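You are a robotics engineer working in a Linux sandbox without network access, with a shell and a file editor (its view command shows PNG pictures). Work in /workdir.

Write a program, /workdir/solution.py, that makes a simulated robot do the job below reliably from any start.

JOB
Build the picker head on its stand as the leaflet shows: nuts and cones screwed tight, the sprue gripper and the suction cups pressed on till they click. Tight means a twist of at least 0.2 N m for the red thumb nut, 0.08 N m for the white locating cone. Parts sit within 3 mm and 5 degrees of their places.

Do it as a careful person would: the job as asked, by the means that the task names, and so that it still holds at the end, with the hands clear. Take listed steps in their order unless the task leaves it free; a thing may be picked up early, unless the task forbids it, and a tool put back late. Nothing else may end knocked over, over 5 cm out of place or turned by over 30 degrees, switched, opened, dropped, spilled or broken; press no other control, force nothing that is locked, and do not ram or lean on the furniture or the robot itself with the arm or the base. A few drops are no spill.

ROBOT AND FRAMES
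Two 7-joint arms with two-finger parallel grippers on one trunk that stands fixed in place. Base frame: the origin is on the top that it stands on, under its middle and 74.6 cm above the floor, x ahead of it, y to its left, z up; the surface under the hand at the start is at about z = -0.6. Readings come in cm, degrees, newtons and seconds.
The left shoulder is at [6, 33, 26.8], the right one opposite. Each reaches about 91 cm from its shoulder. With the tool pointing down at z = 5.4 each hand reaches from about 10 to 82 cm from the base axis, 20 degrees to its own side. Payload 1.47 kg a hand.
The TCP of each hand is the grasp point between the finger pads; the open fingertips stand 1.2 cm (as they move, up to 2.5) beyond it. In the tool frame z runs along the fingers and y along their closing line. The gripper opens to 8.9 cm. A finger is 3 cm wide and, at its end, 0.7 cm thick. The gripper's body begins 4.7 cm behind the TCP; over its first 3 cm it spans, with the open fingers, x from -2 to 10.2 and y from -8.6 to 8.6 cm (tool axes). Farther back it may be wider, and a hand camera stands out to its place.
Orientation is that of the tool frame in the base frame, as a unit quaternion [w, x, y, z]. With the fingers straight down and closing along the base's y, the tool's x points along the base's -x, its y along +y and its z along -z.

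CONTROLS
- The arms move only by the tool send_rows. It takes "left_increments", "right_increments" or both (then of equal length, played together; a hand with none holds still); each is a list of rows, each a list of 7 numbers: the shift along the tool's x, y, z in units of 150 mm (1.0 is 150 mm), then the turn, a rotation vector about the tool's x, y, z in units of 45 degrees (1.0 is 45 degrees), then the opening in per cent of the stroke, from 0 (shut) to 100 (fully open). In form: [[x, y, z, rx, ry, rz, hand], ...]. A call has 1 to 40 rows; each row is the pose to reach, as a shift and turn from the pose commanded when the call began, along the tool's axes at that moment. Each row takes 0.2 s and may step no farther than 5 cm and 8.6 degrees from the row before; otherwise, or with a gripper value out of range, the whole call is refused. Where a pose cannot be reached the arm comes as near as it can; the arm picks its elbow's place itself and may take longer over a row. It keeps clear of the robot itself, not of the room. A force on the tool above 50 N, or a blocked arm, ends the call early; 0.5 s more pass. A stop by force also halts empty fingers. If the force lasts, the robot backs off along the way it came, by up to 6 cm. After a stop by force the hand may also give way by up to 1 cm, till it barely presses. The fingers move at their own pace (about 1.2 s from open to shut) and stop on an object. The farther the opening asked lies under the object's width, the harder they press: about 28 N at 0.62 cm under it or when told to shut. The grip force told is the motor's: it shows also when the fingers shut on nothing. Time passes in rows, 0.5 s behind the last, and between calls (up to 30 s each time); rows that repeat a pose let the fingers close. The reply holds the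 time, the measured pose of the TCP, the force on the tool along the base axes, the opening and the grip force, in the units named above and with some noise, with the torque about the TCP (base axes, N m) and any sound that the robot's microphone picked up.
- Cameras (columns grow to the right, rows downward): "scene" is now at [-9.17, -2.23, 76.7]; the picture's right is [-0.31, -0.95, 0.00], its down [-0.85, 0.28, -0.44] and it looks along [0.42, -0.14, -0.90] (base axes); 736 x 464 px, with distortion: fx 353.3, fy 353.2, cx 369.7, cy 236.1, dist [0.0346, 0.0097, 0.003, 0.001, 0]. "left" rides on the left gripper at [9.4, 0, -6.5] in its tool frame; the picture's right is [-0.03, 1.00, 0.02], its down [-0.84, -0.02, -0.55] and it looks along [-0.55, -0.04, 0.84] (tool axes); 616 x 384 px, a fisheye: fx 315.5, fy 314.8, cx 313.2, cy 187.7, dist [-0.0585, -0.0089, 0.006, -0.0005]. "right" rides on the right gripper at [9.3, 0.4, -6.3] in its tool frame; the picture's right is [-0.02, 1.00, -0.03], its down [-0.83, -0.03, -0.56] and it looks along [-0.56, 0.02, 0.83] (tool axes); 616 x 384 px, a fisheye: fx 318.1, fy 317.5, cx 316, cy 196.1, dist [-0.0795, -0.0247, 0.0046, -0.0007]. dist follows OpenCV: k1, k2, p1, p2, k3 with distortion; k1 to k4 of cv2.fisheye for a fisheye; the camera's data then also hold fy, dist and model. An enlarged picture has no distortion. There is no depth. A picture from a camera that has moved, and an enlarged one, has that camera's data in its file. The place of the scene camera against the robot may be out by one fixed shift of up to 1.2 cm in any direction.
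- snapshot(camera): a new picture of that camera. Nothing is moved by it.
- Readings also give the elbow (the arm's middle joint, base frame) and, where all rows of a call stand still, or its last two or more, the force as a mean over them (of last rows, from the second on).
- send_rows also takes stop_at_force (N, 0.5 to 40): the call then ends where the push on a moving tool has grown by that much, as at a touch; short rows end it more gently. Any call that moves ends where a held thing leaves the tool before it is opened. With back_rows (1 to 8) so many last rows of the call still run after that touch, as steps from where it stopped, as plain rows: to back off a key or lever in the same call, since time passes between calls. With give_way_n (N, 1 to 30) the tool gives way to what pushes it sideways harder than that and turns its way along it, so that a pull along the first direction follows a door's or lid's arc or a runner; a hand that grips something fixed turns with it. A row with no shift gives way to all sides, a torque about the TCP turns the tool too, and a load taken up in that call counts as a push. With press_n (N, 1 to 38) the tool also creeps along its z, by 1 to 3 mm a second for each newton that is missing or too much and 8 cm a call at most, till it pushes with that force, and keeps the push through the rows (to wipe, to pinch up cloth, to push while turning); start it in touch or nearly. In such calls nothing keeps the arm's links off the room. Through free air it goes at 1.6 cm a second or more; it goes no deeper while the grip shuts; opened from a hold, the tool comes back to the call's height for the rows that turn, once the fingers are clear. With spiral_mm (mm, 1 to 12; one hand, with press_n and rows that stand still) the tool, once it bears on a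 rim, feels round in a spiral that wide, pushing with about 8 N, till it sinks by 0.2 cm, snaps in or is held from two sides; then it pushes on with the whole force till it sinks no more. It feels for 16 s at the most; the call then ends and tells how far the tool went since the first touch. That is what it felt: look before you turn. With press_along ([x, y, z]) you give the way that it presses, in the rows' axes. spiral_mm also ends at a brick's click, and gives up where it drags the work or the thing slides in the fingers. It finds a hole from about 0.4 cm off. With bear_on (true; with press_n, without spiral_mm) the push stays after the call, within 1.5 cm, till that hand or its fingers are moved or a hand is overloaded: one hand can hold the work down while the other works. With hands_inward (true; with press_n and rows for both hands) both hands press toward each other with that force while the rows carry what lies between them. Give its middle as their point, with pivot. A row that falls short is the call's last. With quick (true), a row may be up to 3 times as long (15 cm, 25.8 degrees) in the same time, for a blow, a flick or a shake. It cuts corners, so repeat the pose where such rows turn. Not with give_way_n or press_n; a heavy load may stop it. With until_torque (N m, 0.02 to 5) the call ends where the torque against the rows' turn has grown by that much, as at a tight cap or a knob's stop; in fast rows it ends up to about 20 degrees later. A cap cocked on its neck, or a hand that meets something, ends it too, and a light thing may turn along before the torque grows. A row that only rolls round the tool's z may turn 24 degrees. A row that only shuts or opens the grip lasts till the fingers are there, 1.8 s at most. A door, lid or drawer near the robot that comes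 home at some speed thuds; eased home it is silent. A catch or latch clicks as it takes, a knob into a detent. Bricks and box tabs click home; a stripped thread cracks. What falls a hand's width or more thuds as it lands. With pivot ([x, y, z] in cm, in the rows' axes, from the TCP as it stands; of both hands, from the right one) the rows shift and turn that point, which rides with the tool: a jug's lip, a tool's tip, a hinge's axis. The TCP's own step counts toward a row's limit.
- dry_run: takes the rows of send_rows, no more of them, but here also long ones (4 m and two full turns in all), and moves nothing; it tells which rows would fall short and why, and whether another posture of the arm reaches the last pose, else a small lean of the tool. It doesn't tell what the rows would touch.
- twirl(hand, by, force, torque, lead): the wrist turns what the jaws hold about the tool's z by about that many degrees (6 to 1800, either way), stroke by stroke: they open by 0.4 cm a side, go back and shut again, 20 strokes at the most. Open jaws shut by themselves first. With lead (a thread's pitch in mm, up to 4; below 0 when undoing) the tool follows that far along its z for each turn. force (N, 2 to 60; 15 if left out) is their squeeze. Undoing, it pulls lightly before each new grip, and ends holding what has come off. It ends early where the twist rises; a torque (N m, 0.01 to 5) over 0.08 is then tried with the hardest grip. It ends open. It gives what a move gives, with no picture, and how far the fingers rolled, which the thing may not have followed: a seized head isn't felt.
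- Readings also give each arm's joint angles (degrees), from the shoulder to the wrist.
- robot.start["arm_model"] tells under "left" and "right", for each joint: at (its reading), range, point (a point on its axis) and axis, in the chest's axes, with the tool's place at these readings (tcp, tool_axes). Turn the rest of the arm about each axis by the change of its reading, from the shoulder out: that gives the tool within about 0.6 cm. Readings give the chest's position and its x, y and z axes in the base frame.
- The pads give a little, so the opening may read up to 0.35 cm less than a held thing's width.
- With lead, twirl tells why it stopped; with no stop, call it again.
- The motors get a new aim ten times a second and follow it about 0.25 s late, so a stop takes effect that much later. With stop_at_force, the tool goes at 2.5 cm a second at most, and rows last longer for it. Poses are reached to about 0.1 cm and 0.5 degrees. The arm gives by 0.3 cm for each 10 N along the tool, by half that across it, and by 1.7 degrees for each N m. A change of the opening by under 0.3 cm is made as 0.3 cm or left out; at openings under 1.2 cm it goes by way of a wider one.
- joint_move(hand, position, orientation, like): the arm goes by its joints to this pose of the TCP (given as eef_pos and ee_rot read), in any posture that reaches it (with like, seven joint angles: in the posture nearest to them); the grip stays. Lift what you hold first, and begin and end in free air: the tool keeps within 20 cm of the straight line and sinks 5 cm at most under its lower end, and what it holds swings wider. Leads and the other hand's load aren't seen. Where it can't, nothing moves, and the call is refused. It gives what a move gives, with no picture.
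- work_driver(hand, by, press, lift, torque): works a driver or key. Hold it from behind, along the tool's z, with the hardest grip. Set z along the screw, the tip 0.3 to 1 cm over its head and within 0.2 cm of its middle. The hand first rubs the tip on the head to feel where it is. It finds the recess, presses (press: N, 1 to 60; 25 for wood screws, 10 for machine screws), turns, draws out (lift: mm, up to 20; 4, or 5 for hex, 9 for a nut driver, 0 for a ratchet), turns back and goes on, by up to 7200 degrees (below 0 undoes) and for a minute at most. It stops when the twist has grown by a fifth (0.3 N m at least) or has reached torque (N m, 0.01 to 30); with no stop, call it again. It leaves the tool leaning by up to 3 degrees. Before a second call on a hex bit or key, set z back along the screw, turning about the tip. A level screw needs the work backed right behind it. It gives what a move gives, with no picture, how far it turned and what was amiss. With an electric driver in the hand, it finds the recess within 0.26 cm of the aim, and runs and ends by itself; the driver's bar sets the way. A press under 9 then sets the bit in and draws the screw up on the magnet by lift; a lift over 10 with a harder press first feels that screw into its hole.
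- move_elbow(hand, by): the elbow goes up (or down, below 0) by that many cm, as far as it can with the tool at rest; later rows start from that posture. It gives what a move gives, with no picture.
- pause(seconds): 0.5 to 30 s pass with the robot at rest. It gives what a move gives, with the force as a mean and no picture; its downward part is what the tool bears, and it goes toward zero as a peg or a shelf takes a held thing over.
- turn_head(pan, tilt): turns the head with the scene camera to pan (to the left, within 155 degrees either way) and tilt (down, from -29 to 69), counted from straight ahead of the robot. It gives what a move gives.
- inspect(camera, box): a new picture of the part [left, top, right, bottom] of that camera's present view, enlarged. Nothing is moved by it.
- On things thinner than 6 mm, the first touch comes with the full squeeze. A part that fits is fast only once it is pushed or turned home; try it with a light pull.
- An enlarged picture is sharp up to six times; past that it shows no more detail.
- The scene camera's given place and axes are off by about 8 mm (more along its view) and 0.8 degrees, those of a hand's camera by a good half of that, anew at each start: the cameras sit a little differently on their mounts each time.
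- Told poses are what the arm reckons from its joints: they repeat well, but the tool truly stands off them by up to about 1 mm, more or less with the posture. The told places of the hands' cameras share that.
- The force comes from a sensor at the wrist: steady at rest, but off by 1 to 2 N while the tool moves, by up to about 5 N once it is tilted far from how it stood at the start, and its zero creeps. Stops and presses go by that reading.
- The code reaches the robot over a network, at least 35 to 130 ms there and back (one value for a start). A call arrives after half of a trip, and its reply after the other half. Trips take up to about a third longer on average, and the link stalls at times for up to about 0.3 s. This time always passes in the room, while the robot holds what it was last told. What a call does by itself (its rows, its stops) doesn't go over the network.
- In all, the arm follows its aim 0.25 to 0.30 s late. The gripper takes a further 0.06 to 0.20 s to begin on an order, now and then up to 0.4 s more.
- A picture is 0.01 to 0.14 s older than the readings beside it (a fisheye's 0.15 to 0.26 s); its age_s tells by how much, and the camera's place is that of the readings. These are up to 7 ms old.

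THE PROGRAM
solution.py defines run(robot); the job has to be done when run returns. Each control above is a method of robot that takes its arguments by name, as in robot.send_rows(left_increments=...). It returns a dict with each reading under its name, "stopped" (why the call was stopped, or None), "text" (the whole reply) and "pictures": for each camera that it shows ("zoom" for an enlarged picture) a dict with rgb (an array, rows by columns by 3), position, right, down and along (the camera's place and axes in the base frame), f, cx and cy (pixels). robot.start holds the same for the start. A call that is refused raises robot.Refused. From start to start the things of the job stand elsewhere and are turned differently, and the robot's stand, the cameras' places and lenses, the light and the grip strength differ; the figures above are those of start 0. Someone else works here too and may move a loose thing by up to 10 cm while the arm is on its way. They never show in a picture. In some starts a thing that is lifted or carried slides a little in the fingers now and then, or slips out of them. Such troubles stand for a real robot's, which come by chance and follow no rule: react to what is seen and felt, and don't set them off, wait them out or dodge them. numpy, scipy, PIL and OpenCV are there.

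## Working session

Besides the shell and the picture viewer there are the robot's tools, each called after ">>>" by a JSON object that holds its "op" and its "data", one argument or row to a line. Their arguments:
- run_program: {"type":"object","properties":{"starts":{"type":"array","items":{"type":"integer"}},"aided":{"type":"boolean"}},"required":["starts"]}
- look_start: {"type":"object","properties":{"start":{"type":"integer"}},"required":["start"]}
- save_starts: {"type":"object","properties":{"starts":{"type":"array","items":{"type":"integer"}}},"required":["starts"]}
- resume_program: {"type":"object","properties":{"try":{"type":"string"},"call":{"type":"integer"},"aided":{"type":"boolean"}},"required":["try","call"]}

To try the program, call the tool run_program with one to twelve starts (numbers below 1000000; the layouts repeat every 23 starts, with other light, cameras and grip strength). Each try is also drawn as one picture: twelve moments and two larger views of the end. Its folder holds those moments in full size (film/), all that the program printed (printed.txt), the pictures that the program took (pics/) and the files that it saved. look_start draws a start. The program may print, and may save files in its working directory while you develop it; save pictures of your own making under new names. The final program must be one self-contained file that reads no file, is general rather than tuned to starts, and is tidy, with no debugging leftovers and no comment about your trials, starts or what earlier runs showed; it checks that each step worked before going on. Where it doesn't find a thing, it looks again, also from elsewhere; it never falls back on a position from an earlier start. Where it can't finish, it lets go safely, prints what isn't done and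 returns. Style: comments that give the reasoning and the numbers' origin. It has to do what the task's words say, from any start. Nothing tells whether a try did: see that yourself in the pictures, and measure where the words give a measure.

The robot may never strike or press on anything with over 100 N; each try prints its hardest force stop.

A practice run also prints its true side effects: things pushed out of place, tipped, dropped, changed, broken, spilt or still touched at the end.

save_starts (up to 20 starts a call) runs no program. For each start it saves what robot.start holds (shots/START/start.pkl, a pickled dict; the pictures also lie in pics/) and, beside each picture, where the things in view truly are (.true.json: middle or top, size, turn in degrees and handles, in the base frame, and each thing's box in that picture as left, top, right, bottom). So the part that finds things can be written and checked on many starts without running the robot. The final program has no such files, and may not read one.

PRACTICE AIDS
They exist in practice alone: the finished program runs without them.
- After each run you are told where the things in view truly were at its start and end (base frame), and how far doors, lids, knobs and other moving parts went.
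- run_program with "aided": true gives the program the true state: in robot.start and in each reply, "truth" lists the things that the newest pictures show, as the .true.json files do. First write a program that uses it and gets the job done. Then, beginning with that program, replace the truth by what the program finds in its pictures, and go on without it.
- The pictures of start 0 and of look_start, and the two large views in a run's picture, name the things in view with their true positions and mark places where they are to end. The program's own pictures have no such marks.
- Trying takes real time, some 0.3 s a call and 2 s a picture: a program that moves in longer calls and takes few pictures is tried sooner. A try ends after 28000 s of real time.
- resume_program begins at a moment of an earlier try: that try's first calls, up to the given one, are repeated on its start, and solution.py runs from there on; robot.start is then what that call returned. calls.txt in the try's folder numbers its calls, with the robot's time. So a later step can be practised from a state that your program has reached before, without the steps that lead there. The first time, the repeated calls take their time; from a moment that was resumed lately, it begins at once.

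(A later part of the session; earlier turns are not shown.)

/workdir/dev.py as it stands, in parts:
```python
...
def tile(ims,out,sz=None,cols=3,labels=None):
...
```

```bash
cd /workdir && cat src/c_vision.py src/d_arm.py
```

```text
# ------------------------------------------------------------------ vision

def told_camera_pose(picture):
    axes = np.array([picture["right"], picture["down"], picture["along"]], float).T
    return Pose(Rotation.from_matrix(axes).as_matrix(), picture["position"])


def sample(image, pixels):
    """Bilinear values at an (n, m, 2) array of pixel places."""
    return cv2.remap(image, pixels.astype(np.float32), None, cv2.INTER_LINEAR,
                     borderMode=cv2.BORDER_REPLICATE)


class View:
    """A picture with its lens. `fix` is the camera's true pose in its told one."""

    def __init__(self, picture, fix=Pose(), own_bodies=()):
        self.own_bodies = own_bodies
        self.rgb = np.asarray(picture["rgb"], np.uint8)
        self.size = np.array(self.rgb.shape[1::-1])
        self.focal = np.array([picture["f"], picture.get("fy", picture["f"])])
        self.centre = np.array([picture["cx"], picture["cy"]])
        self.model, self.dist = picture.get("model"), picture.get("dist")
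        self.told = told_camera_pose(picture)
        self.pose = self.told @ fix
        self._slopes = None

    def pixels(self, local):
        """Pixel places of points given in the camera's own axes."""
        x, y, z = np.moveaxis(local, -1, 0)
        k = self.dist
        if self.model == "fisheye":
            r = np.maximum(np.hypot(x, y), 1e-9)
            a = np.arctan2(r, z)
            # Past 1.45 rad the polynomial folds back; such points are sent off the picture.
            gain = np.where(a < 1.45, a * np.polyval([*k[::-1], 1], a * a), 9) / r
            x, y = x * gain, y * gain
        else:
            z = np.maximum(z, 1e-3)
            x, y = x / z, y / z
            if k is not None:
                rr = x * x + y * y
                gain = 1 + k[0] * rr + k[1] * rr ** 2 + k[4] * rr ** 3
                gain = np.where(rr < 3, gain, 9)
                x, y = (x * gain + 2 * k[2] * x * y + k[3] * (rr + 2 * x * x),
                        y * gain + k[2] * (rr + 2 * y * y) + 2 * k[3] * x * y)
        return np.stack([x, y], -1) * self.focal + self.centre

    def project(self, points):
        return self.pixels(self.pose.local(points))

    def rays(self, pixels):
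        """Directions in the base frame; the lens model is inverted by iteration."""
        wanted = (np.asarray(pixels, float) - self.centre) / self.focal
        flat = wanted.copy()
        for _ in range(1 if self.dist is None else 15):
            a = norm(flat, axis=-1, keepdims=True)
            if self.model == "fisheye":
                a = np.minimum(a, 1.44)
                local = np.concatenate([unit(flat) * np.sin(a), np.cos(a)], -1)
            else:
                local = np.concatenate([flat, np.ones_like(a)], -1)
            flat += wanted - (self.pixels(local) - self.centre) / self.focal
        return unit(local) @ self.pose.R.T

    def on_level(self, pixels, z):
        rays = self.rays(pixels)
        return self.pose.p + rays * (z - self.pose.p[2]) / np.minimum(rays[..., 2:], -1e-3)

    def shows(self, pixels, border=3):
        return ((pixels >= border) & (pixels < self.size - border)).all(-1)

    def pixels_per_cm(self, point):
        return self.focal[0] / norm(point - self.pose.p)

    def edge_strength(self, pixels, normals):
        """Colour change per pixel across given normals. The root evens out dark and light."""
        if self._slopes is None:
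            image = np.sqrt(self.rgb.astype(np.float32) + 8) * 16
            image = cv2.GaussianBlur(image, (0, 0), 1.2 if self.dist is None else 0.7)
            self._slopes = [cv2.Sobel(image, -1, *order, scale=1 / 8) for order in ((1, 0), (0, 1))]
            self.grain = np.median(norm(self._slopes[0][::4, ::4], axis=2))
        across = sum(sample(slope, pixels) * normals[:, None, k, None]
                     for k, slope in enumerate(self._slopes))
        return norm(across, axis=2) / max(3 * self.grain, 1.2)


class Outline:
    """The edges of a body that a view should show, as pixels and normals."""

    def __init__(self, view, body, others=()):
        local, tangents = body.edges(view.pose.p)
        points = body.point(local)
        pixels = view.project(points)
        along = (view.project(points + 0.01 * tangents) - pixels) / 0.01
        self.gain = view.pixels_per_cm(body.middle)
        keep = view.shows(pixels) & (norm(along, axis=1) > 0.25 * self.gain)
        keep[keep] = in_sight(points[keep], view.pose.p, [body, *others])
        self.view, self.keep, self.local, self.pixels = view, keep, local[keep], pixels[keep]
        self.normals = unit(along[keep])[:, ::-1] * [1, -1]

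    def match(self, reach):
        """Find the picture's edge within `reach` pixels of each point, favouring near ones."""
        steps = np.arange(-np.ceil(reach) - 1, np.ceil(reach) + 2)
        s = self.view.edge_strength(
            self.pixels[:, None] + steps[:, None] * self.normals[:, None], self.normals)
        before, peak, after = s[:, :-2], s[:, 1:-1], s[:, 2:]
        merit = np.sqrt(peak) * ((peak >= before) & (peak > after) & (peak > 1))
        merit = merit * np.exp(-(steps[1:-1] / reach) ** 2)
        best = np.arange(len(s)), merit.argmax(1)
        bend = np.minimum(before[best] - 2 * peak[best] + after[best], -1e-6)
        self.offsets = steps[1:-1][best[1]] + np.clip((before - after)[best] / (2 * bend), -1, 1)
        self.weights = np.where(merit[best] > 0, np.minimum(peak[best] / 4, 1), 0)
        self.targets = self.pixels + self.offsets[:, None] * self.normals
        return self

    def misses(self, body, camera=None):
        """How far, in pixels, the matched edges lie from those of a body so placed."""
        local = (camera or self.view.pose).local(body.point(self.local))
        return ((self.view.pixels(local) - self.targets) * self.normals).sum(1)


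def robust_fit(misses, weights, x, spread, tolerance, rounds=3):
    """Gauss-Newton that discounts misses beyond `tolerance`, with x held to 0 +- spread."""
    x = np.array(x, float)
    r = misses(x)
    J = np.array([(misses(x + 1e-4 * e) - r) / 1e-4 for e in np.eye(len(x))]).T
    prior = np.diag(1 / np.square(spread))
    for _ in range(rounds):
        w = weights / (1 + (r / tolerance) ** 2) ** 2 / tolerance ** 2
        step = -np.linalg.solve(J.T @ (J * w[:, None]) + prior, J.T @ (w * r) + prior @ x)
        x, r = x + step, r + J @ step
    return x


def fit_body(views, body, spread, others=(), axes=np.eye(3), reach=0.2):
    """Move a body onto the edges in the views. `spread` tells how far it may be off, in cm
    and degrees about `axes`. Gives the body and the share of its outline that was seen."""
    def placed(x):
        return body.at(body.pose.nudged(np.r_[axes @ x[:3], axes @ x[3:]], body.middle))

    def outlines(x, reach):
        found = [Outline(view, placed(x), [*others, *view.own_bodies]) for view in views]
        return [o.match(max(reach * o.gain, 2.5)) for o in found if len(o.pixels)]

    x = np.zeros(6)
    for r in np.geomspace(reach, 0.025, 5):
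        seen = outlines(x, r)
        if not seen:
            return body, 0.0
        # Neighbouring points err alike, so each counts for a tenth of a measurement.
        x = robust_fit(lambda x: np.concatenate([o.misses(placed(x)) for o in seen]),
                       np.concatenate([o.weights for o in seen]) / 10, x, spread,
                       max(r * seen[0].gain / 2, 1.2))
    hits = [(abs(o.misses(placed(x))) < max(0.025 * o.gain, 1.2)) & (o.weights > 0) for o in seen]
    return placed(x), np.concatenate(hits).mean()
# ---------------------------------------------------------------- the arms

def between(corners, step, degrees):
    """Poses along straight lines from the first corner (left out) through the others."""
    poses = []
    for a, b in zip(corners, corners[1:]):
        count = max(norm(b.p - a.p) / step, norm(turn_vector(a.R.T @ b.R)) / degrees, 1)
        poses += [a.towards(b, share) for share in np.linspace(0, 1, int(np.ceil(count)) + 1)[1:]]
    return poses


class Link:
    """The line to the robot; it keeps the newest readings."""

    def __init__(self, robot):
        self.robot, self.readings = robot, dict(robot.start)

    def __call__(self, control, **arguments):
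        reply = getattr(self.robot, control)(**arguments)
        self.readings.update(reply)
        return reply


class Arm:
    def __init__(self, link, name):
        self.link, self.name = link, name
        start = link.robot.start
        model, chest = start["arm_model"][name], np.array(start["chest position"])
        self.zero = np.array(model["at"])
        self.limits = np.array(model["range"]) + np.outer([5, 3, 5, 1, 5, 5, 8], [1, -1])
        self.points, self.axes = np.array(model["point"]) + chest, unit(np.array(model["axis"]))
        self.tool = Pose(np.array(model["tool_axes"]).T, model["tcp"] + chest)
        upright, points, axes = self.forward(np.zeros(7))
        self.shoulder, self.senses = points[0], np.sign(axes.sum(1))
        self.links = points[3] - points[0], points[5] - points[3], upright.p - points[5]
        self.opening = FULL_OPENING
        self.lens = View(start["pictures"][name])
        self.mount = self.pose.inverse() @ self.lens.told
        self.fix = Pose()

    def reading(self, what):
        return np.array(self.link.readings[f"{self.name}_{what}"], float)

    @property
    def pose(self):
        w, x, y, z = self.reading("ee_rot")
        return Pose(Rotation.from_quat([x, y, z, w]).as_matrix(), self.reading("eef_pos"))

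    @property
    def joints(self):
        return self.reading("joint angles")

    @property
    def width(self):
        return float(self.reading("gripper_width"))

    def forward(self, joints):
        """The tool's pose, and a point and the direction of each joint's axis."""
        R, shift, points, axes = np.eye(3), np.zeros(3), [], []
        for point, axis, angle in zip(self.points, self.axes, joints - self.zero):
            points.append(R @ point + shift)
            axes.append(R @ axis)
            R = R @ turn(axis, angle)
            shift = points[-1] - R @ point
        return Pose(R, shift) @ self.tool, np.array(points), np.array(axes)

    def posture(self, goal):
        """Joint angles for a pose with the elbow straight up and the wrist least bent, or None.

        Each angle of the last joint fixes the wrist's place and so the arm's triangle. The
        right one is where the forearm stands square to the axis of the sixth joint."""
        upper, fore, hand = self.links
        l1, l2 = norm(upper), norm(fore)

        def solve(q7):
            x6 = -np.cos(q7)[:, None] * goal.R[:, 0] + np.sin(q7)[:, None] * goal.R[:, 1]
            y6 = -np.sin(q7)[:, None] * goal.R[:, 0] - np.cos(q7)[:, None] * goal.R[:, 1]
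            x, y, z = (goal.p - hand[2] * goal.axis - hand[0] * x6 - self.shoulder).T
            q1, slope, span = np.arctan2(y, x), np.arctan2(np.hypot(x, y), z), norm([x, y, z], axis=0)
            c1, c2 = ((a * a + span ** 2 - b * b) / (2 * a * span) for a, b in ((l1, l2), (l2, l1)))
            q2 = slope - np.arccos(np.clip(c1, -1, 1)) - np.arctan2(upper[0], upper[2])
            lean = slope + np.arccos(np.clip(c2, -1, 1)) - np.arctan2(fore[0], fore[2])
            x4 = np.c_[np.cos(lean) * np.cos(q1), np.cos(lean) * np.sin(q1), -np.sin(lean)]
            z4 = np.c_[np.sin(lean) * np.cos(q1), np.sin(lean) * np.sin(q1), np.cos(lean)]
            q5 = np.arctan2(-(x4 * y6).sum(1), y6[:, 1] * np.cos(q1) - y6[:, 0] * np.sin(q1))
            q6 = np.arctan2(-(z4 * x6).sum(1), z4 @ goal.axis)
            joints = np.degrees([q1, q2, 0 * q1, lean - q2, q5, q6, q7]).T * self.senses
            return joints, (z4 * y6).sum(1), c1 < 0.995

        grid = np.linspace(-np.pi, np.pi, 91)
        skew = solve(grid)[1]
        k = np.flatnonzero(skew[:-1] * skew[1:] <= 0)
        joints, skew, reached = solve(grid[k] + (grid[1] - grid[0]) * skew[k] / (skew[k] - skew[k + 1]))
        free = (joints > self.limits[:, 0]) & (joints < self.limits[:, 1])
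        joints = joints[reached & free.all(1) & (abs(skew) < 0.02) & (abs(joints[:, 4]) < 115)]
        return joints[abs(joints[:, 4]).argmin()] if len(joints) else None

    def arc(self, start, goal):
        """Poses along the joints' direct way, which keeps them in range, at an even height."""
        q0, q1 = self.posture(start), self.posture(goal)
        if q1 is None:
            return None
        q0 = self.joints if q0 is None else q0
        poses = []
        for share in np.linspace(0, 1, 3 + int(abs(q1 - q0).max() / 12))[1:-1]:
            pose = self.forward(q0 + share * (q1 - q0))[0]
            pose.p[2] = start.p[2] + share * (goal.p[2] - start.p[2])
            poses.append(pose)
        return [*poses, goal]

    def rows(self, poses):
        here, percent = self.pose.inverse(), 100 * self.opening / FULL_OPENING
        return [[*(by.p / 15).tolist(), *(turn_vector(by.R) / 45).tolist(), percent]
                for by in (here @ pose for pose in poses)]

    def send(self, rows, **options):
        return self.link("send_rows", **{f"{self.name}_increments": rows}, **options)

    def follow(self, corners, step=3.0, **options):
        """Through the poses in straight lines, `step` cm or 7 degrees a row at most."""
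        poses = between([self.pose, *corners], step, 7)
        # 24 rows turn by less than half a turn, so a row's rotation vector is never in doubt.
        for k in range(0, len(poses), 24):
            reply = self.send(self.rows(poses[k:k + 24]), **options)
            if reply["stopped"]:
                break
        return reply

    def slide(self, goal, step=2.0, **options):
        return self.follow([goal], step, **options)

    def stay(self, count=1, **options):
        return self.send([[0.0] * 6 + [100 * self.opening / FULL_OPENING]] * count, **options)

    def set_opening(self, opening):
        self.opening = float(np.clip(opening, 0, FULL_OPENING))
        return self.stay()

    def travel(self, path):
        """Along an arc by short joint moves, which keep the elbow up; rows would let it drift."""
        for leg in np.array_split(np.array(path, object), -(-len(path) // 10)):
            goal, joints = leg[-1], self.posture(leg[-1])
            x, y, z, w = Rotation.from_matrix(goal.R).as_quat().tolist()
            try:
                reply = self.follow(leg) if joints is None else self.link(
                    "joint_move", hand=self.name, position=goal.p.tolist(),
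                    orientation=[w, x, y, z], like=joints.tolist())
            except self.link.robot.Refused:
                reply = self.follow(leg)
            if reply["stopped"]:
                break
        return reply

    def fingers(self):
        return Body(finger_shape(self.width), self.pose)

    def look(self, point=None, radius=None):
        """A picture from this hand, enlarged to a ball about a point if one is given."""
        if point is None:
            picture = self.link("snapshot", camera=self.name)["pictures"][self.name]
        else:
            local = (self.pose @ self.mount @ self.fix).local(point)
            half = np.clip(self.lens.focal[0] * np.arctan(radius / norm(local)), 40, 190)
            middle = np.clip(self.lens.pixels(local), half, self.lens.size - half)
            box = np.r_[middle - half, middle + half].astype(int).tolist()
            picture = self.link("inspect", camera=self.name, box=box)["pictures"]["zoom"]
        return View(picture, self.fix, [self.fingers()])
```

```bash
cd /workdir && cat xlib.py x1.py dev.py; cat runs/009_start2/log.txt; ls runs/009_start2; nproc; free -g
```

```text
import pickle,time
LOG=open('log.txt','w'); PICS=[]
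np.set_printoptions(precision=2,suppress=True,linewidth=200)
def say(*a): print(*a,file=LOG,flush=True)
def brief(arm,r,tag=''):
    h=arm.name; t=[l for l in r['text'].split('\n') if not l.startswith(('left_','right_','chest','head','time','left joints','right joints','stopped','stops so'))]
    say(tag,r['time'],r[h+'_eef_pos'],'F',r[h+'_contact_force'],'M',r[h+'_moment'],'w',r[h+'_gripper_width'],r[h+'_grasp_force'],(r['stopped'] or '').split('; the commanded')[0],t or '')
class Lab:
    def __init__(s,robot):
        s.robot=robot
        if 'arm_model' not in robot.start or 'left' not in robot.start.get('pictures',{}):
            for h in('left','right'): robot.start.setdefault('pictures',{})[h]=robot.snapshot(camera=h)['pictures'][h]
        s.link=Link(robot); s.L=Arm(s.link,'left'); s.R=Arm(s.link,'right')
        s.L.fix=Pose().nudged(np.array([.187,.389,-.03,-.226,-.212,-.181])); s.R.fix=Pose().nudged(np.array([-.167,-.506,-.08,-.021,.283,.429]))
        s.k=1.003; s.tz=-.63; s.stand=Body(STAND,Pose(turn(Z,87.46),[27.8,-18.77,3.78]),s.k)
    def go(s,a,P):
        q=a.posture(P); r=a.travel(a.arc(a.pose,P)); say('   go',q.round(),a.joints.round(),round(norm(a.pose.p-P.p),2),'elbow',round(norm(a.forward(q)[1][3]-a.reading('elbow')),1))
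        if r['stopped']: brief(a,r,'go')
    def look(s,a,p=None,r=None,tag='',body=None):
        s.link('pause',seconds=.5); v=a.look(p,r); pic=list(s.link.readings['pictures'].values())[0]
        PICS.append(dict(cam=a.name,pic=pic,tag=tag,tool=(a.pose.R,a.pose.p),w=a.width,truth=s.link.readings.get('truth'),joints={h:s.link.readings[h+'_joint angles'] for h in ('left','right')},body=body and (body.pose.R,body.pose.p))); pickle.dump(PICS,open('pics.pkl','wb')); return v
    def truth(s,name,near):
        T=[t for t in s.link.readings.get('truth',[]) if name in t['name']]
        if T: t=min(T,key=lambda t:norm(np.array(t['centre'])-near)); say('  truth',t['name'],t['centre'],t['yaw'],t['tilt'],t['foot_top_z'],{k:v for k,v in t.items() if k not in('name','centre','yaw','tilt','foot_top_z','size','box')})
    def pick(s,a,body,yaw,width,tipz,squeeze=.62,dx=0):
        def grasp(b):
            R=pointing_down(yaw if yaw is not None else 0)
            if b.shape in(RAIL_SHAPE,SPRUE_SHAPE): y=heading(b.pose.R[:,0]); R=pointing_down(y if abs(wrap(y-yaw))<90 else y+180)
            return Pose(R,b.pose.p+Z*(tipz+fingertip(width))+R[:,0]*dx)
        s.go(a,grasp(body).shifted(Z*17)); a.opening=width+1.4; a.slide(grasp(body).shifted(Z*8))
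        v=s.look(a,body.middle,body.radius*1.2,'pre',body)
        b,sc=fit_body([v],body,[.3,.3,.02,.01,.01,3],[s.stand]); say('fit',b.pose.p-body.pose.p,round(sc,2))
        G=grasp(b); brief(a,a.slide(G.shifted(Z*3)),'over'); brief(a,a.slide(G,.5,stop_at_force=6),'down'); say('   want',G.p)
        brief(a,a.set_opening(width-squeeze),'shut'); hold=a.pose.inverse()@b.pose
        brief(a,a.slide(a.pose.shifted(Z*17)),'up'); return b,hold
    def inhand(s,a,b,hold):
        b=b.at(a.pose@hold); v=s.look(a,b.middle,b.radius*1.2,'held',b)
        c,sc=fit_body([v],b,[.2,.1,.2,1,5,1],[],a.pose.R); h=a.pose.inverse()@c.pose
        say('inhand',hold.p,h.p,turn_vector(h.R@hold.R.T),round(sc,2)); return h
    def put(s,a,b,hold,pose,width,lift=16):
        T=pose@hold.inverse(); s.go(a,T.shifted(Z*16)); a.slide(T.shifted(Z*3)); h=s.inhand(a,b,hold); T=pose@h.inverse(); a.slide(T.shifted(Z*.6))
        brief(a,a.slide(T.shifted(-Z*.4),.15,stop_at_force=3),'put'); say('   want',T.p); b=b.at(a.pose@h); a.set_opening(width+1.4); a.slide(a.pose.shifted(-a.pose.axis*4),1); a.slide(a.pose.shifted(Z*lift)); return b.at(Pose(turn_onto(b.pose.axis,Z)@b.pose.R,[*b.pose.p[:2],s.tz]))
    def lying(s,a,b,width,gz):
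        R=pointing_down(heading(b.pose.axis)+180,-27)
        def grasp(b): R=pointing_down(heading(b.pose.axis)+180,-27); return Pose(R,b.point([0,0,gz])-R@[.6,0,fingertip(width)-.45])
        s.go(a,grasp(b).shifted(Z*17)); a.opening=width+1.4; a.slide(grasp(b).shifted(Z*8))
        v=s.look(a,b.middle,b.radius*1.2,'pre',b); c,sc=fit_body([v],b,[.3,.3,.02,.01,.01,3],[s.stand]); say('fit',c.pose.p-b.pose.p,round(sc,2)); G=grasp(c)
        brief(a,a.slide(G,.5,stop_at_force=6),'down'); brief(a,a.set_opening(width-.62),'shut'); hold=a.pose.inverse()@c.pose; a.slide(a.pose.shifted(Z*17)); return c,hold
    def align(s,a,b,hold,local,yaw,gap,built,ref=None):
        seat=s.stand.pose@Pose(p=np.array(local)*s.k); R=pointing_down(yaw); T=Pose(R,seat.p-R@hold.p)
        s.go(a,Pose(R,[*T.p[:2],21])); a.slide(T.shifted(Z*(gap+2.5)),1.5)
        h=s.inhand(a,b,hold); ref=ref or s.stand
        v=s.look(a,ref.middle,ref.radius*1.1,'ref',ref); st,sc=fit_body([v],ref,[.2,.2,.1,.1,.1,.3],[b.at(a.pose@h),*[x for x in built if x is not ref]]); say('ref',st.pose.p-ref.pose.p,round(sc,2))
        T=Pose(R,seat.p+st.pose.p-ref.pose.p-R@h.p); say('T',T.p)
        for i in range(2): brief(a,a.slide(T.shifted(Z*(gap+.3)),.5),'over')
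        return T,seat
def run(robot):
    s=Lab(robot); L,R=s.L,s.R; L.fix=R.fix=Pose(); t0=time.time(); say(time.ctime())
    def vp(a,az,r):
        sg=1 if a is R else -1; az*=sg; Rm=pointing_down(az+sg*90,30); c=a.shoulder+turn(Z,az)@X*r; c[2]=46
        return Pose(Rm,c-Rm@a.mount.p)
    for a in(L,R): a.slide(Pose(a.pose.R,[*a.pose.p[:2],40]),3)
    s.go(R,vp(R,-70,28))
    for az,r in((70,28),(30,38),(-15,33),(-70,28)): s.go(L,vp(L,az,r)); s.look(L,tag='survey')
    for az,r in((70,28),(30,38),(-15,33),(-70,28))[::-1]: s.go(R,vp(R,az,r)); s.look(R,tag='survey')
    for a in(L,R):
        a.set_opening(6); s.look(a,a.pose([0,0,1]),5,tag='fingers')
    say(time.time()-t0)
import glob,pickle,json,sys,time
for f in sorted(glob.glob('/workdir/src/*.py')): exec(compile(open(f).read(),f,'exec'))
def draw(view,bodies,others=(),match=None,im=None):
    im=view.rgb[:,:,::-1].copy() if im is None else im
    for b in bodies:
        o=Outline(view,b,[x for x in [*bodies,*others] if x is not b])
        good=np.ones(len(o.pixels),bool)
        if match and len(good): o.match(match); good=(o.weights>0)&(abs(o.offsets)<1.5)
        for u,g in zip(o.pixels,good): cv2.circle(im,tuple(np.round(u*8).astype(int)),8,(0,255,0) if g else (255,0,255),-1,cv2.LINE_AA,3)
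    return im
def tile(ims,out,sz=None,cols=3,labels=None):
    H=max(i.shape[0] for i in ims);W=max(i.shape[1] for i in ims);o=[]
    for k,im in enumerate(ims):
        c=np.zeros((H,W,3),np.uint8); c[:im.shape[0],:im.shape[1]]=im
        if sz: c=cv2.resize(c,(sz,sz*H//W),interpolation=cv2.INTER_AREA)
        if labels is not None: cv2.putText(c,str(labels[k]),(5,16),0,.5,(0,255,255),1,cv2.LINE_AA)
        o.append(c)
    while len(o)%cols: o.append(o[0]*0)
    cv2.imwrite(out,np.vstack([np.hstack(o[i:i+cols]) for i in range(0,len(o),cols)]))
def tri(views,px):
    A=np.zeros((3,3));b=np.zeros(3)
    for v,u in zip(views,px):
        d=v.rays(np.array(u,float));M=np.eye(3)-np.outer(d,d);A+=M;b+=M@v.pose.p
    return np.linalg.solve(A,b)
np.set_printoptions(precision=3,suppress=True,linewidth=160)
Mon Jan  4 12:42:24 2027
   go [-38. -27.  -0. 124. -25. 100. 121.] [ 20.  -3.   1.  95. -14.  94. -52.] 44.85 elbow 11.1
go 5.0 [48.67, -23.42, 38.62] F [0.1, 0.4, -0.1] M [-0.04, 0.04, 0.0] w 8.88 0.1 stopped (right hand): the force on the tool passed its limit at 57 N (the readings are from after the stop) 
   go [103. -29.   0. 124. -25. 101. 122.] [ 98. -29.   4. 124. -24. 100. 120.] 0.05 elbow 1.3
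   go [ 55. -12.   0. 110. -27.  95. 116.] [ 53. -12.   2. 110. -27.  95. 116.] 0.07 elbow 0.2
   go [ 14. -21.   0. 118. -26.  97. 119.] [ 13. -20.   1. 118. -26.  97. 118.] 0.07 elbow 0.2
   go [-37. -29.  -0. 124. -25. 101. 122.] [-38. -29.   0. 124. -25. 101. 121.] 0.02 elbow 0.2
   go [-38. -27.  -0. 124. -25. 100. 121.] [ 20.  -5.   2.  98. -17.  94. -38.] 43.51 elbow 10.3
go 22.9 [47.66, -24.33, 38.56] F [0.2, 0.0, 0.0] M [0.03, 0.05, -0.03] w 8.88 0.1 stopped (right hand): the force on the tool passed its limit at 52 N (the readings are from after the stop) 
   go [ 13. -19.   0. 117. -26.  96. 118.] [ 17. -15.   8. 114. -31.  94.  60.] 7.73 elbow 1.9
go 27.9 [42.89, -29.92, 36.82] F [-0.3, -0.4, -0.6] M [0.02, -0.01, 0.0] w 8.88 0.0 stopped (right hand): the force on the tool passed its limit at 52 N (the readings are from after the stop) 
   go [ 54. -10.   0. 110. -27.  94. 116.] [ 52. -10.   3. 110. -27.  94. 115.] 0.06 elbow 0.3
   go [102. -27.   0. 124. -25. 100. 121.] [ 97. -28.   4. 124. -24.  99. 120.] 0.07 elbow 1.2
29.383294820785522
calls.txt
film
film.png
log.txt
pics
pics.pkl
printed.txt
solution.py
2
               total        used        free      shared  buff/cache   available
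Mem:               3           0           3           0           0           3
Swap:              0           0           0
```

View /workdir/runs/009_start2/film.png

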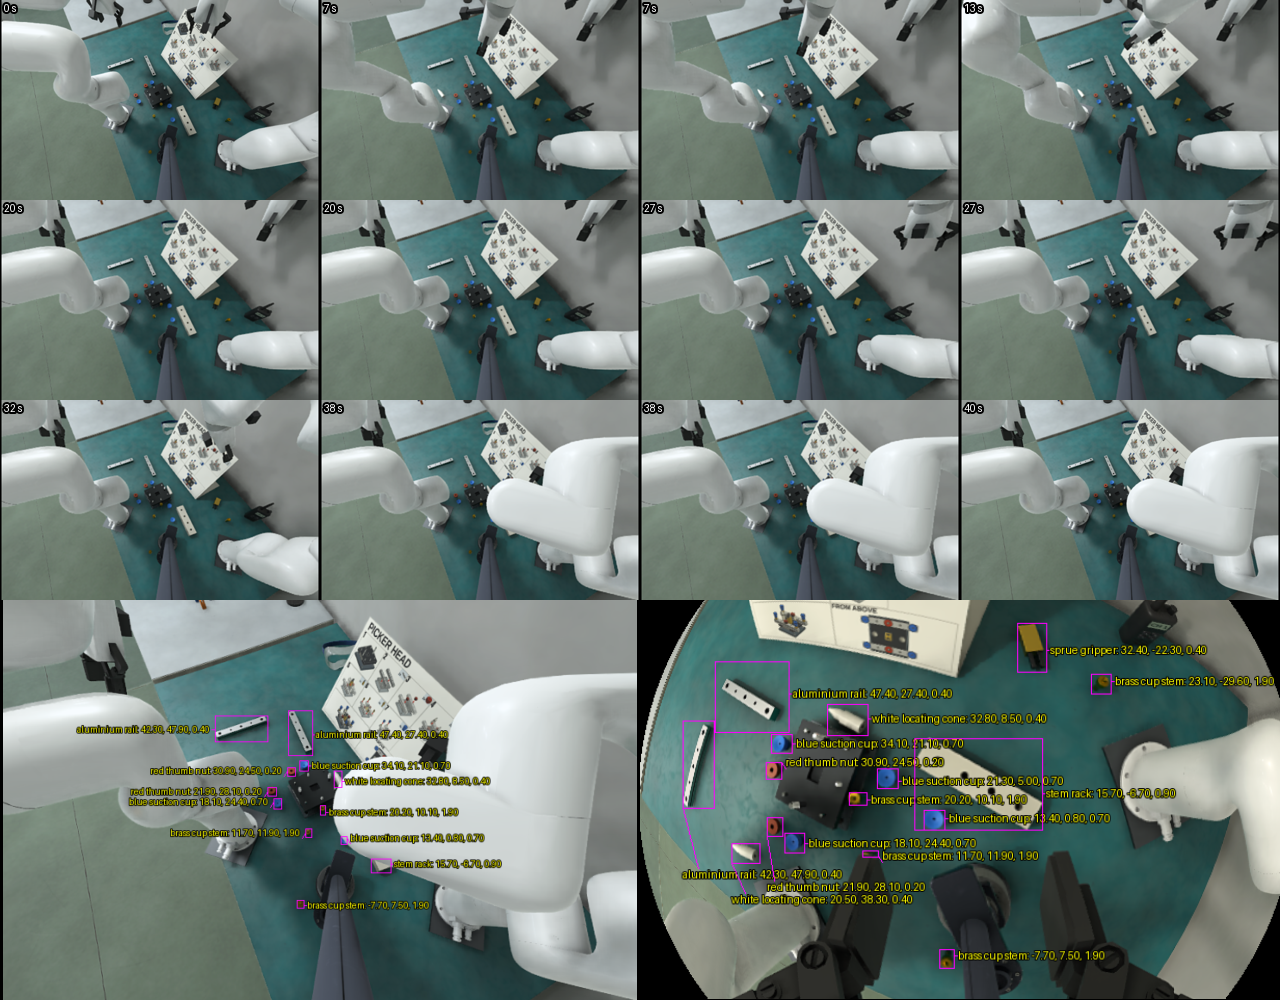

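```bash
cd /workdir && python3 - <<'E'
import pickle
for i in range(12):
    s=pickle.load(open(f'shots/{i}/start.pkl','rb'))
    print(i,s['left_eef_pos'],s['right_eef_pos'],s['left_ee_rot'],s['right_ee_rot'],s['head pan, tilt'] if 'head pan, tilt' in s else None)
    print('   ',s['left_joint angles'],s['right_joint angles'])
print(s.keys())
E
ls shots/2 shots/2/pics; cat tr.py mont.py
```

```text
0 [46.25, -2.19, 35.18] [6.88, -73.05, 34.76] [0.0, 0.0, 1.0, 0.0] [0.001, 0.0, 1.0, 0.0] [-18.1, 63.9]
    [26.7, 12.3, 17.0, 81.9, -3.6, 86.3, -136.4] [-88.8, -15.1, 0.1, 113.0, 0.1, 82.1, 91.2]
1 [46.13, -2.74, 35.69] [41.17, -51.01, 32.02] [-0.001, 0.001, 1.0, -0.001] [-0.001, 0.0, 1.0, 0.0] [-14.8, 64.9]
    [38.2, 12.7, 4.1, 80.0, -0.8, 87.4, -137.9] [-65.9, -19.8, 32.7, 118.2, 10.7, 79.0, 143.2]
2 [42.51, 44.1, 32.38] [46.27, 0.14, 34.57] [0.0, 0.0, 1.0, 0.0] [0.0, 0.0, 1.0, 0.0] [17.8, 67.0]
    [-36.6, -19.9, 16.4, 120.3, 5.6, 78.9, 157.8] [28.9, 9.0, 11.8, 86.9, -1.8, 84.3, -139.3]
3 [38.26, 8.38, 36.47] [35.83, -29.37, 35.71] [0.0, 0.0, 1.0, 0.0] [-0.001, 0.001, 1.0, -0.001] [-13.4, 63.2]
    [45.6, -13.8, -7.1, 108.9, -1.7, 84.8, -141.1] [61.2, -45.1, -33.6, 125.0, -23.2, 94.7, -145.8]
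4 [38.64, -6.24, 29.36] [6.75, -73.06, 32.48] [-0.001, 0.002, 1.0, 0.0] [-0.001, 0.0, 1.0, 0.0] [-14.9, 67.2]
    [47.2, 6.1, 3.2, 98.8, -0.3, 75.1, -129.7] [-85.4, -15.2, -3.0, 116.8, -0.9, 78.5, 91.9]
5 [39.01, -3.27, 29.94] [6.81, -73.04, 29.37] [0.0, 0.001, 1.0, 0.0] [0.0, 0.0, 1.0, 0.0] [-19.9, 62.2]
    [45.7, 2.2, 2.0, 102.7, -0.1, 75.2, -132.3] [-83.9, -15.2, -4.3, 121.8, -1.2, 73.4, 92.2]
6 [39.65, 23.89, 31.64] [36.51, -14.16, 31.56] [0.0, 0.001, 1.0, 0.0] [0.0, 0.0, 1.0, 0.0] [0.3, 68.0]
    [69.0, -36.1, -40.0, 125.8, -22.4, 83.9, -142.7] [59.0, -25.7, -21.9, 125.3, -9.5, 79.0, -139.1]
7 [46.24, -1.01, 35.81] [11.1, -72.73, 32.12] [0.0, 0.0, 1.0, 0.0] [0.0, -0.001, 1.0, 0.0] [-15.4, 63.9]
    [30.3, 10.6, 11.4, 82.7, -2.1, 86.9, -138.3] [-82.1, -15.3, -0.6, 117.5, -0.2, 77.8, 97.3]
8 [49.88, -0.56, 27.93] [6.87, -73.02, 35.06] [0.0, -0.001, 1.0, 0.0] [0.001, 0.0, 1.0, 0.001] [-19.8, 63.4]
    [21.9, 15.4, 18.2, 89.9, -4.9, 75.5, -139.2] [-87.0, -15.0, -1.5, 112.4, -0.3, 82.7, 91.6]
9 [46.29, -0.68, 33.65] [6.82, -73.03, 30.62] [0.0, 0.0, 1.0, 0.0] [0.0, 0.0, 1.0, 0.0] [-23.2, 64.7]
    [29.9, 9.6, 11.2, 87.6, -1.9, 83.1, -138.8] [-86.5, -15.3, -2.1, 119.9, -0.6, 75.4, 91.7]
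10 [31.87, -3.23, 37.85] [29.38, -43.71, 30.05] [0.0, 0.0, 1.0, 0.0] [0.0, 0.0, 1.0, 0.001] [-10.6, 65.6]
    [46.3, -5.7, 7.6, 98.5, 0.8, 87.2, -126.2] [-54.7, -48.4, 20.1, 141.2, 15.0, 85.6, 137.8]
11 [39.01, -3.54, 30.1] [42.91, -47.54, 30.24] [0.0, 0.0, 1.0, 0.0] [0.0, 0.001, 1.0, 0.001] [-3.6, 63.3]
    [41.3, 2.5, 6.7, 102.0, -0.3, 75.5, -131.9] [-60.7, -19.7, 33.6, 120.9, 11.1, 75.9, 148.6]
dict_keys(['stopped', 'text', 'time', 'left_eef_pos', 'left_ee_rot', 'left_contact_force', 'left_moment', 'left_gripper_width', 'left_grasp_force', 'left_joint angles', 'left_elbow', 'right_eef_pos', 'right_ee_rot', 'right_contact_force', 'right_moment', 'right_gripper_width', 'right_grasp_force', 'right_joint angles', 'right_elbow', 'chest position', 'chest axes', 'head pan, tilt', 'pictures', 'arm_model'])
shots/2:
pics
start.pkl

shots/2/pics:
000_left.json
000_left.png
000_left.true.json
000_right.json
000_right.png
000_right.true.json
000_scene.json
000_scene.png
000_scene.true.json
import json,glob,pickle,sys
for s in map(int,sys.argv[1:]):
    T={}
    for f in glob.glob(f'shots/{s}/pics/*.true.json'):
        for t in json.load(open(f))['things']:
            T[(t['name'],tuple(t.get('centre',t.get('top',[]))))]=t
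    st=pickle.load(open(f'shots/{s}/start.pkl','rb'))
    print('---',s,st['left_eef_pos'],st['right_eef_pos'],st['head pan, tilt'],st['chest position'],st['left_joint angles'],st['right_joint angles'])
    o={}
    for k in sorted(T):
        t=T[k]; o.setdefault((t['name'],tuple(t['size'])),[]).append(f"{k[1]} y{t['yaw']:.0f} t{t['tilt']}")
    for k,v in o.items(): print(k[0].split()[-1],k[1],'; '.join(v))
import sys
from PIL import Image
def mont(files,out,cols=2,scale=1.0):
    ims=[Image.open(f).convert('RGB') for f in files]
    ims=[i.resize((int(i.width*scale),int(i.height*scale)),Image.LANCZOS) for i in ims]
    w=max(i.width for i in ims);h=max(i.height for i in ims)
    rows=(len(ims)+cols-1)//cols
    M=Image.new('RGB',(w*cols,h*rows))
    for k,i in enumerate(ims): M.paste(i,((k%cols)*w,(k//cols)*h))
    M.save(out)
if __name__=='__main__':
    mont(sys.argv[4:],sys.argv[1],int(sys.argv[2]),float(sys.argv[3]))
```

```bash
cd /workdir; python3 mont.py tmp/a.png 3 0.75 $(for i in 0 1 2 3 4 5 6 7 8 9 10 11; do echo shots/$i/pics/000_scene.png; done)
```

```text
(no output)
```

View /workdir/tmp/a.png

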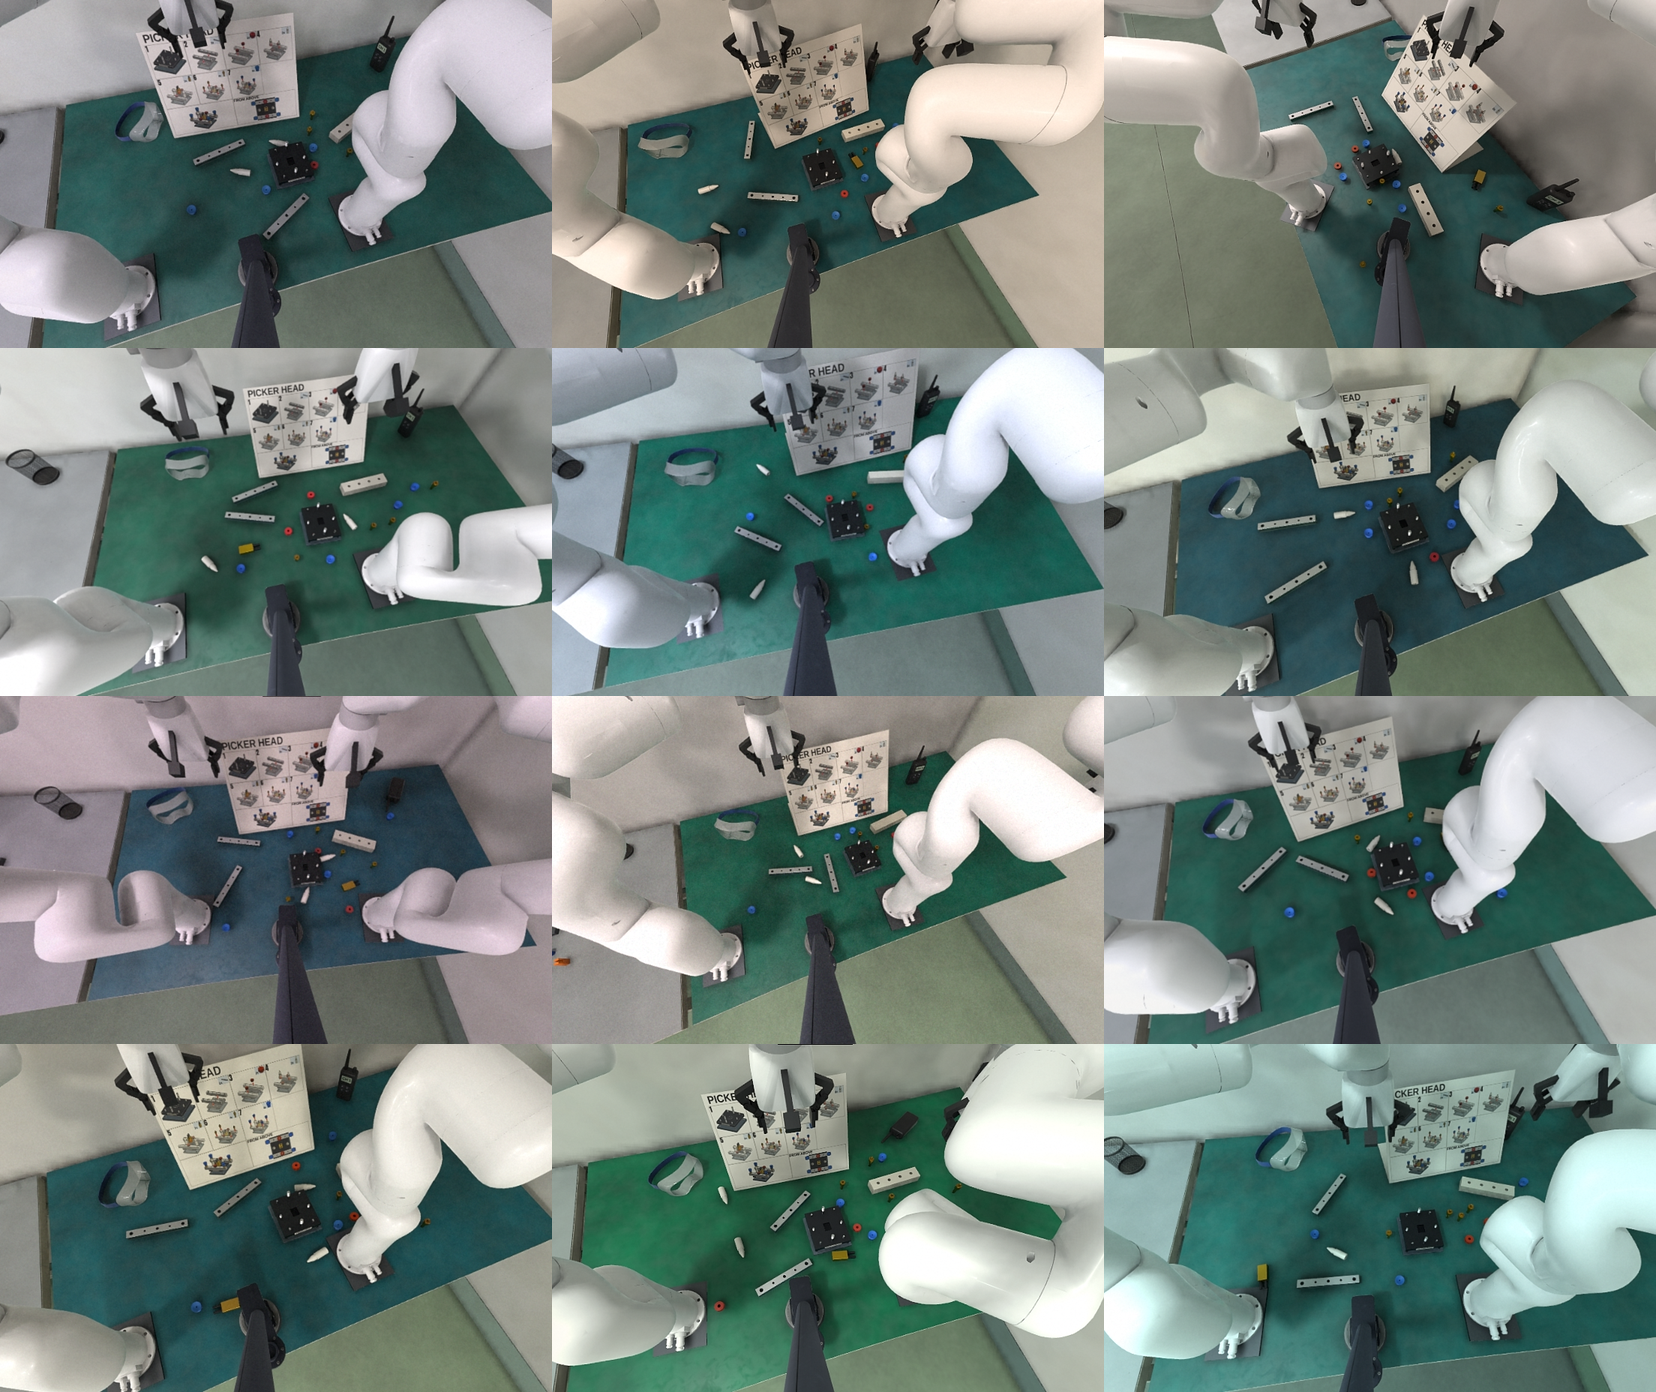

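```bash
cd /workdir && cat > tmp/s1.py <<'E'
exec(open('/workdir/dev.py').read())
ims=[];lab=[]
for s in (5,6,11):
    P=pickle.load(open(f'runs/009_start{s}/pics.pkl','rb'))
    for i in (0,1,5,6):
        ims.append(np.asarray(P[i]['pic']['rgb'],np.uint8)[:,:,::-1]); lab.append(f'{s}:{i}')
ims=[ims[r+4*c] for r in range(4) for c in range(3)];lab=[lab[r+4*c] for r in range(4) for c in range(3)]
tile(ims,'tmp/a.png',None,3,lab)
E
python3 tmp/s1.py
```

```text
(no output)
```

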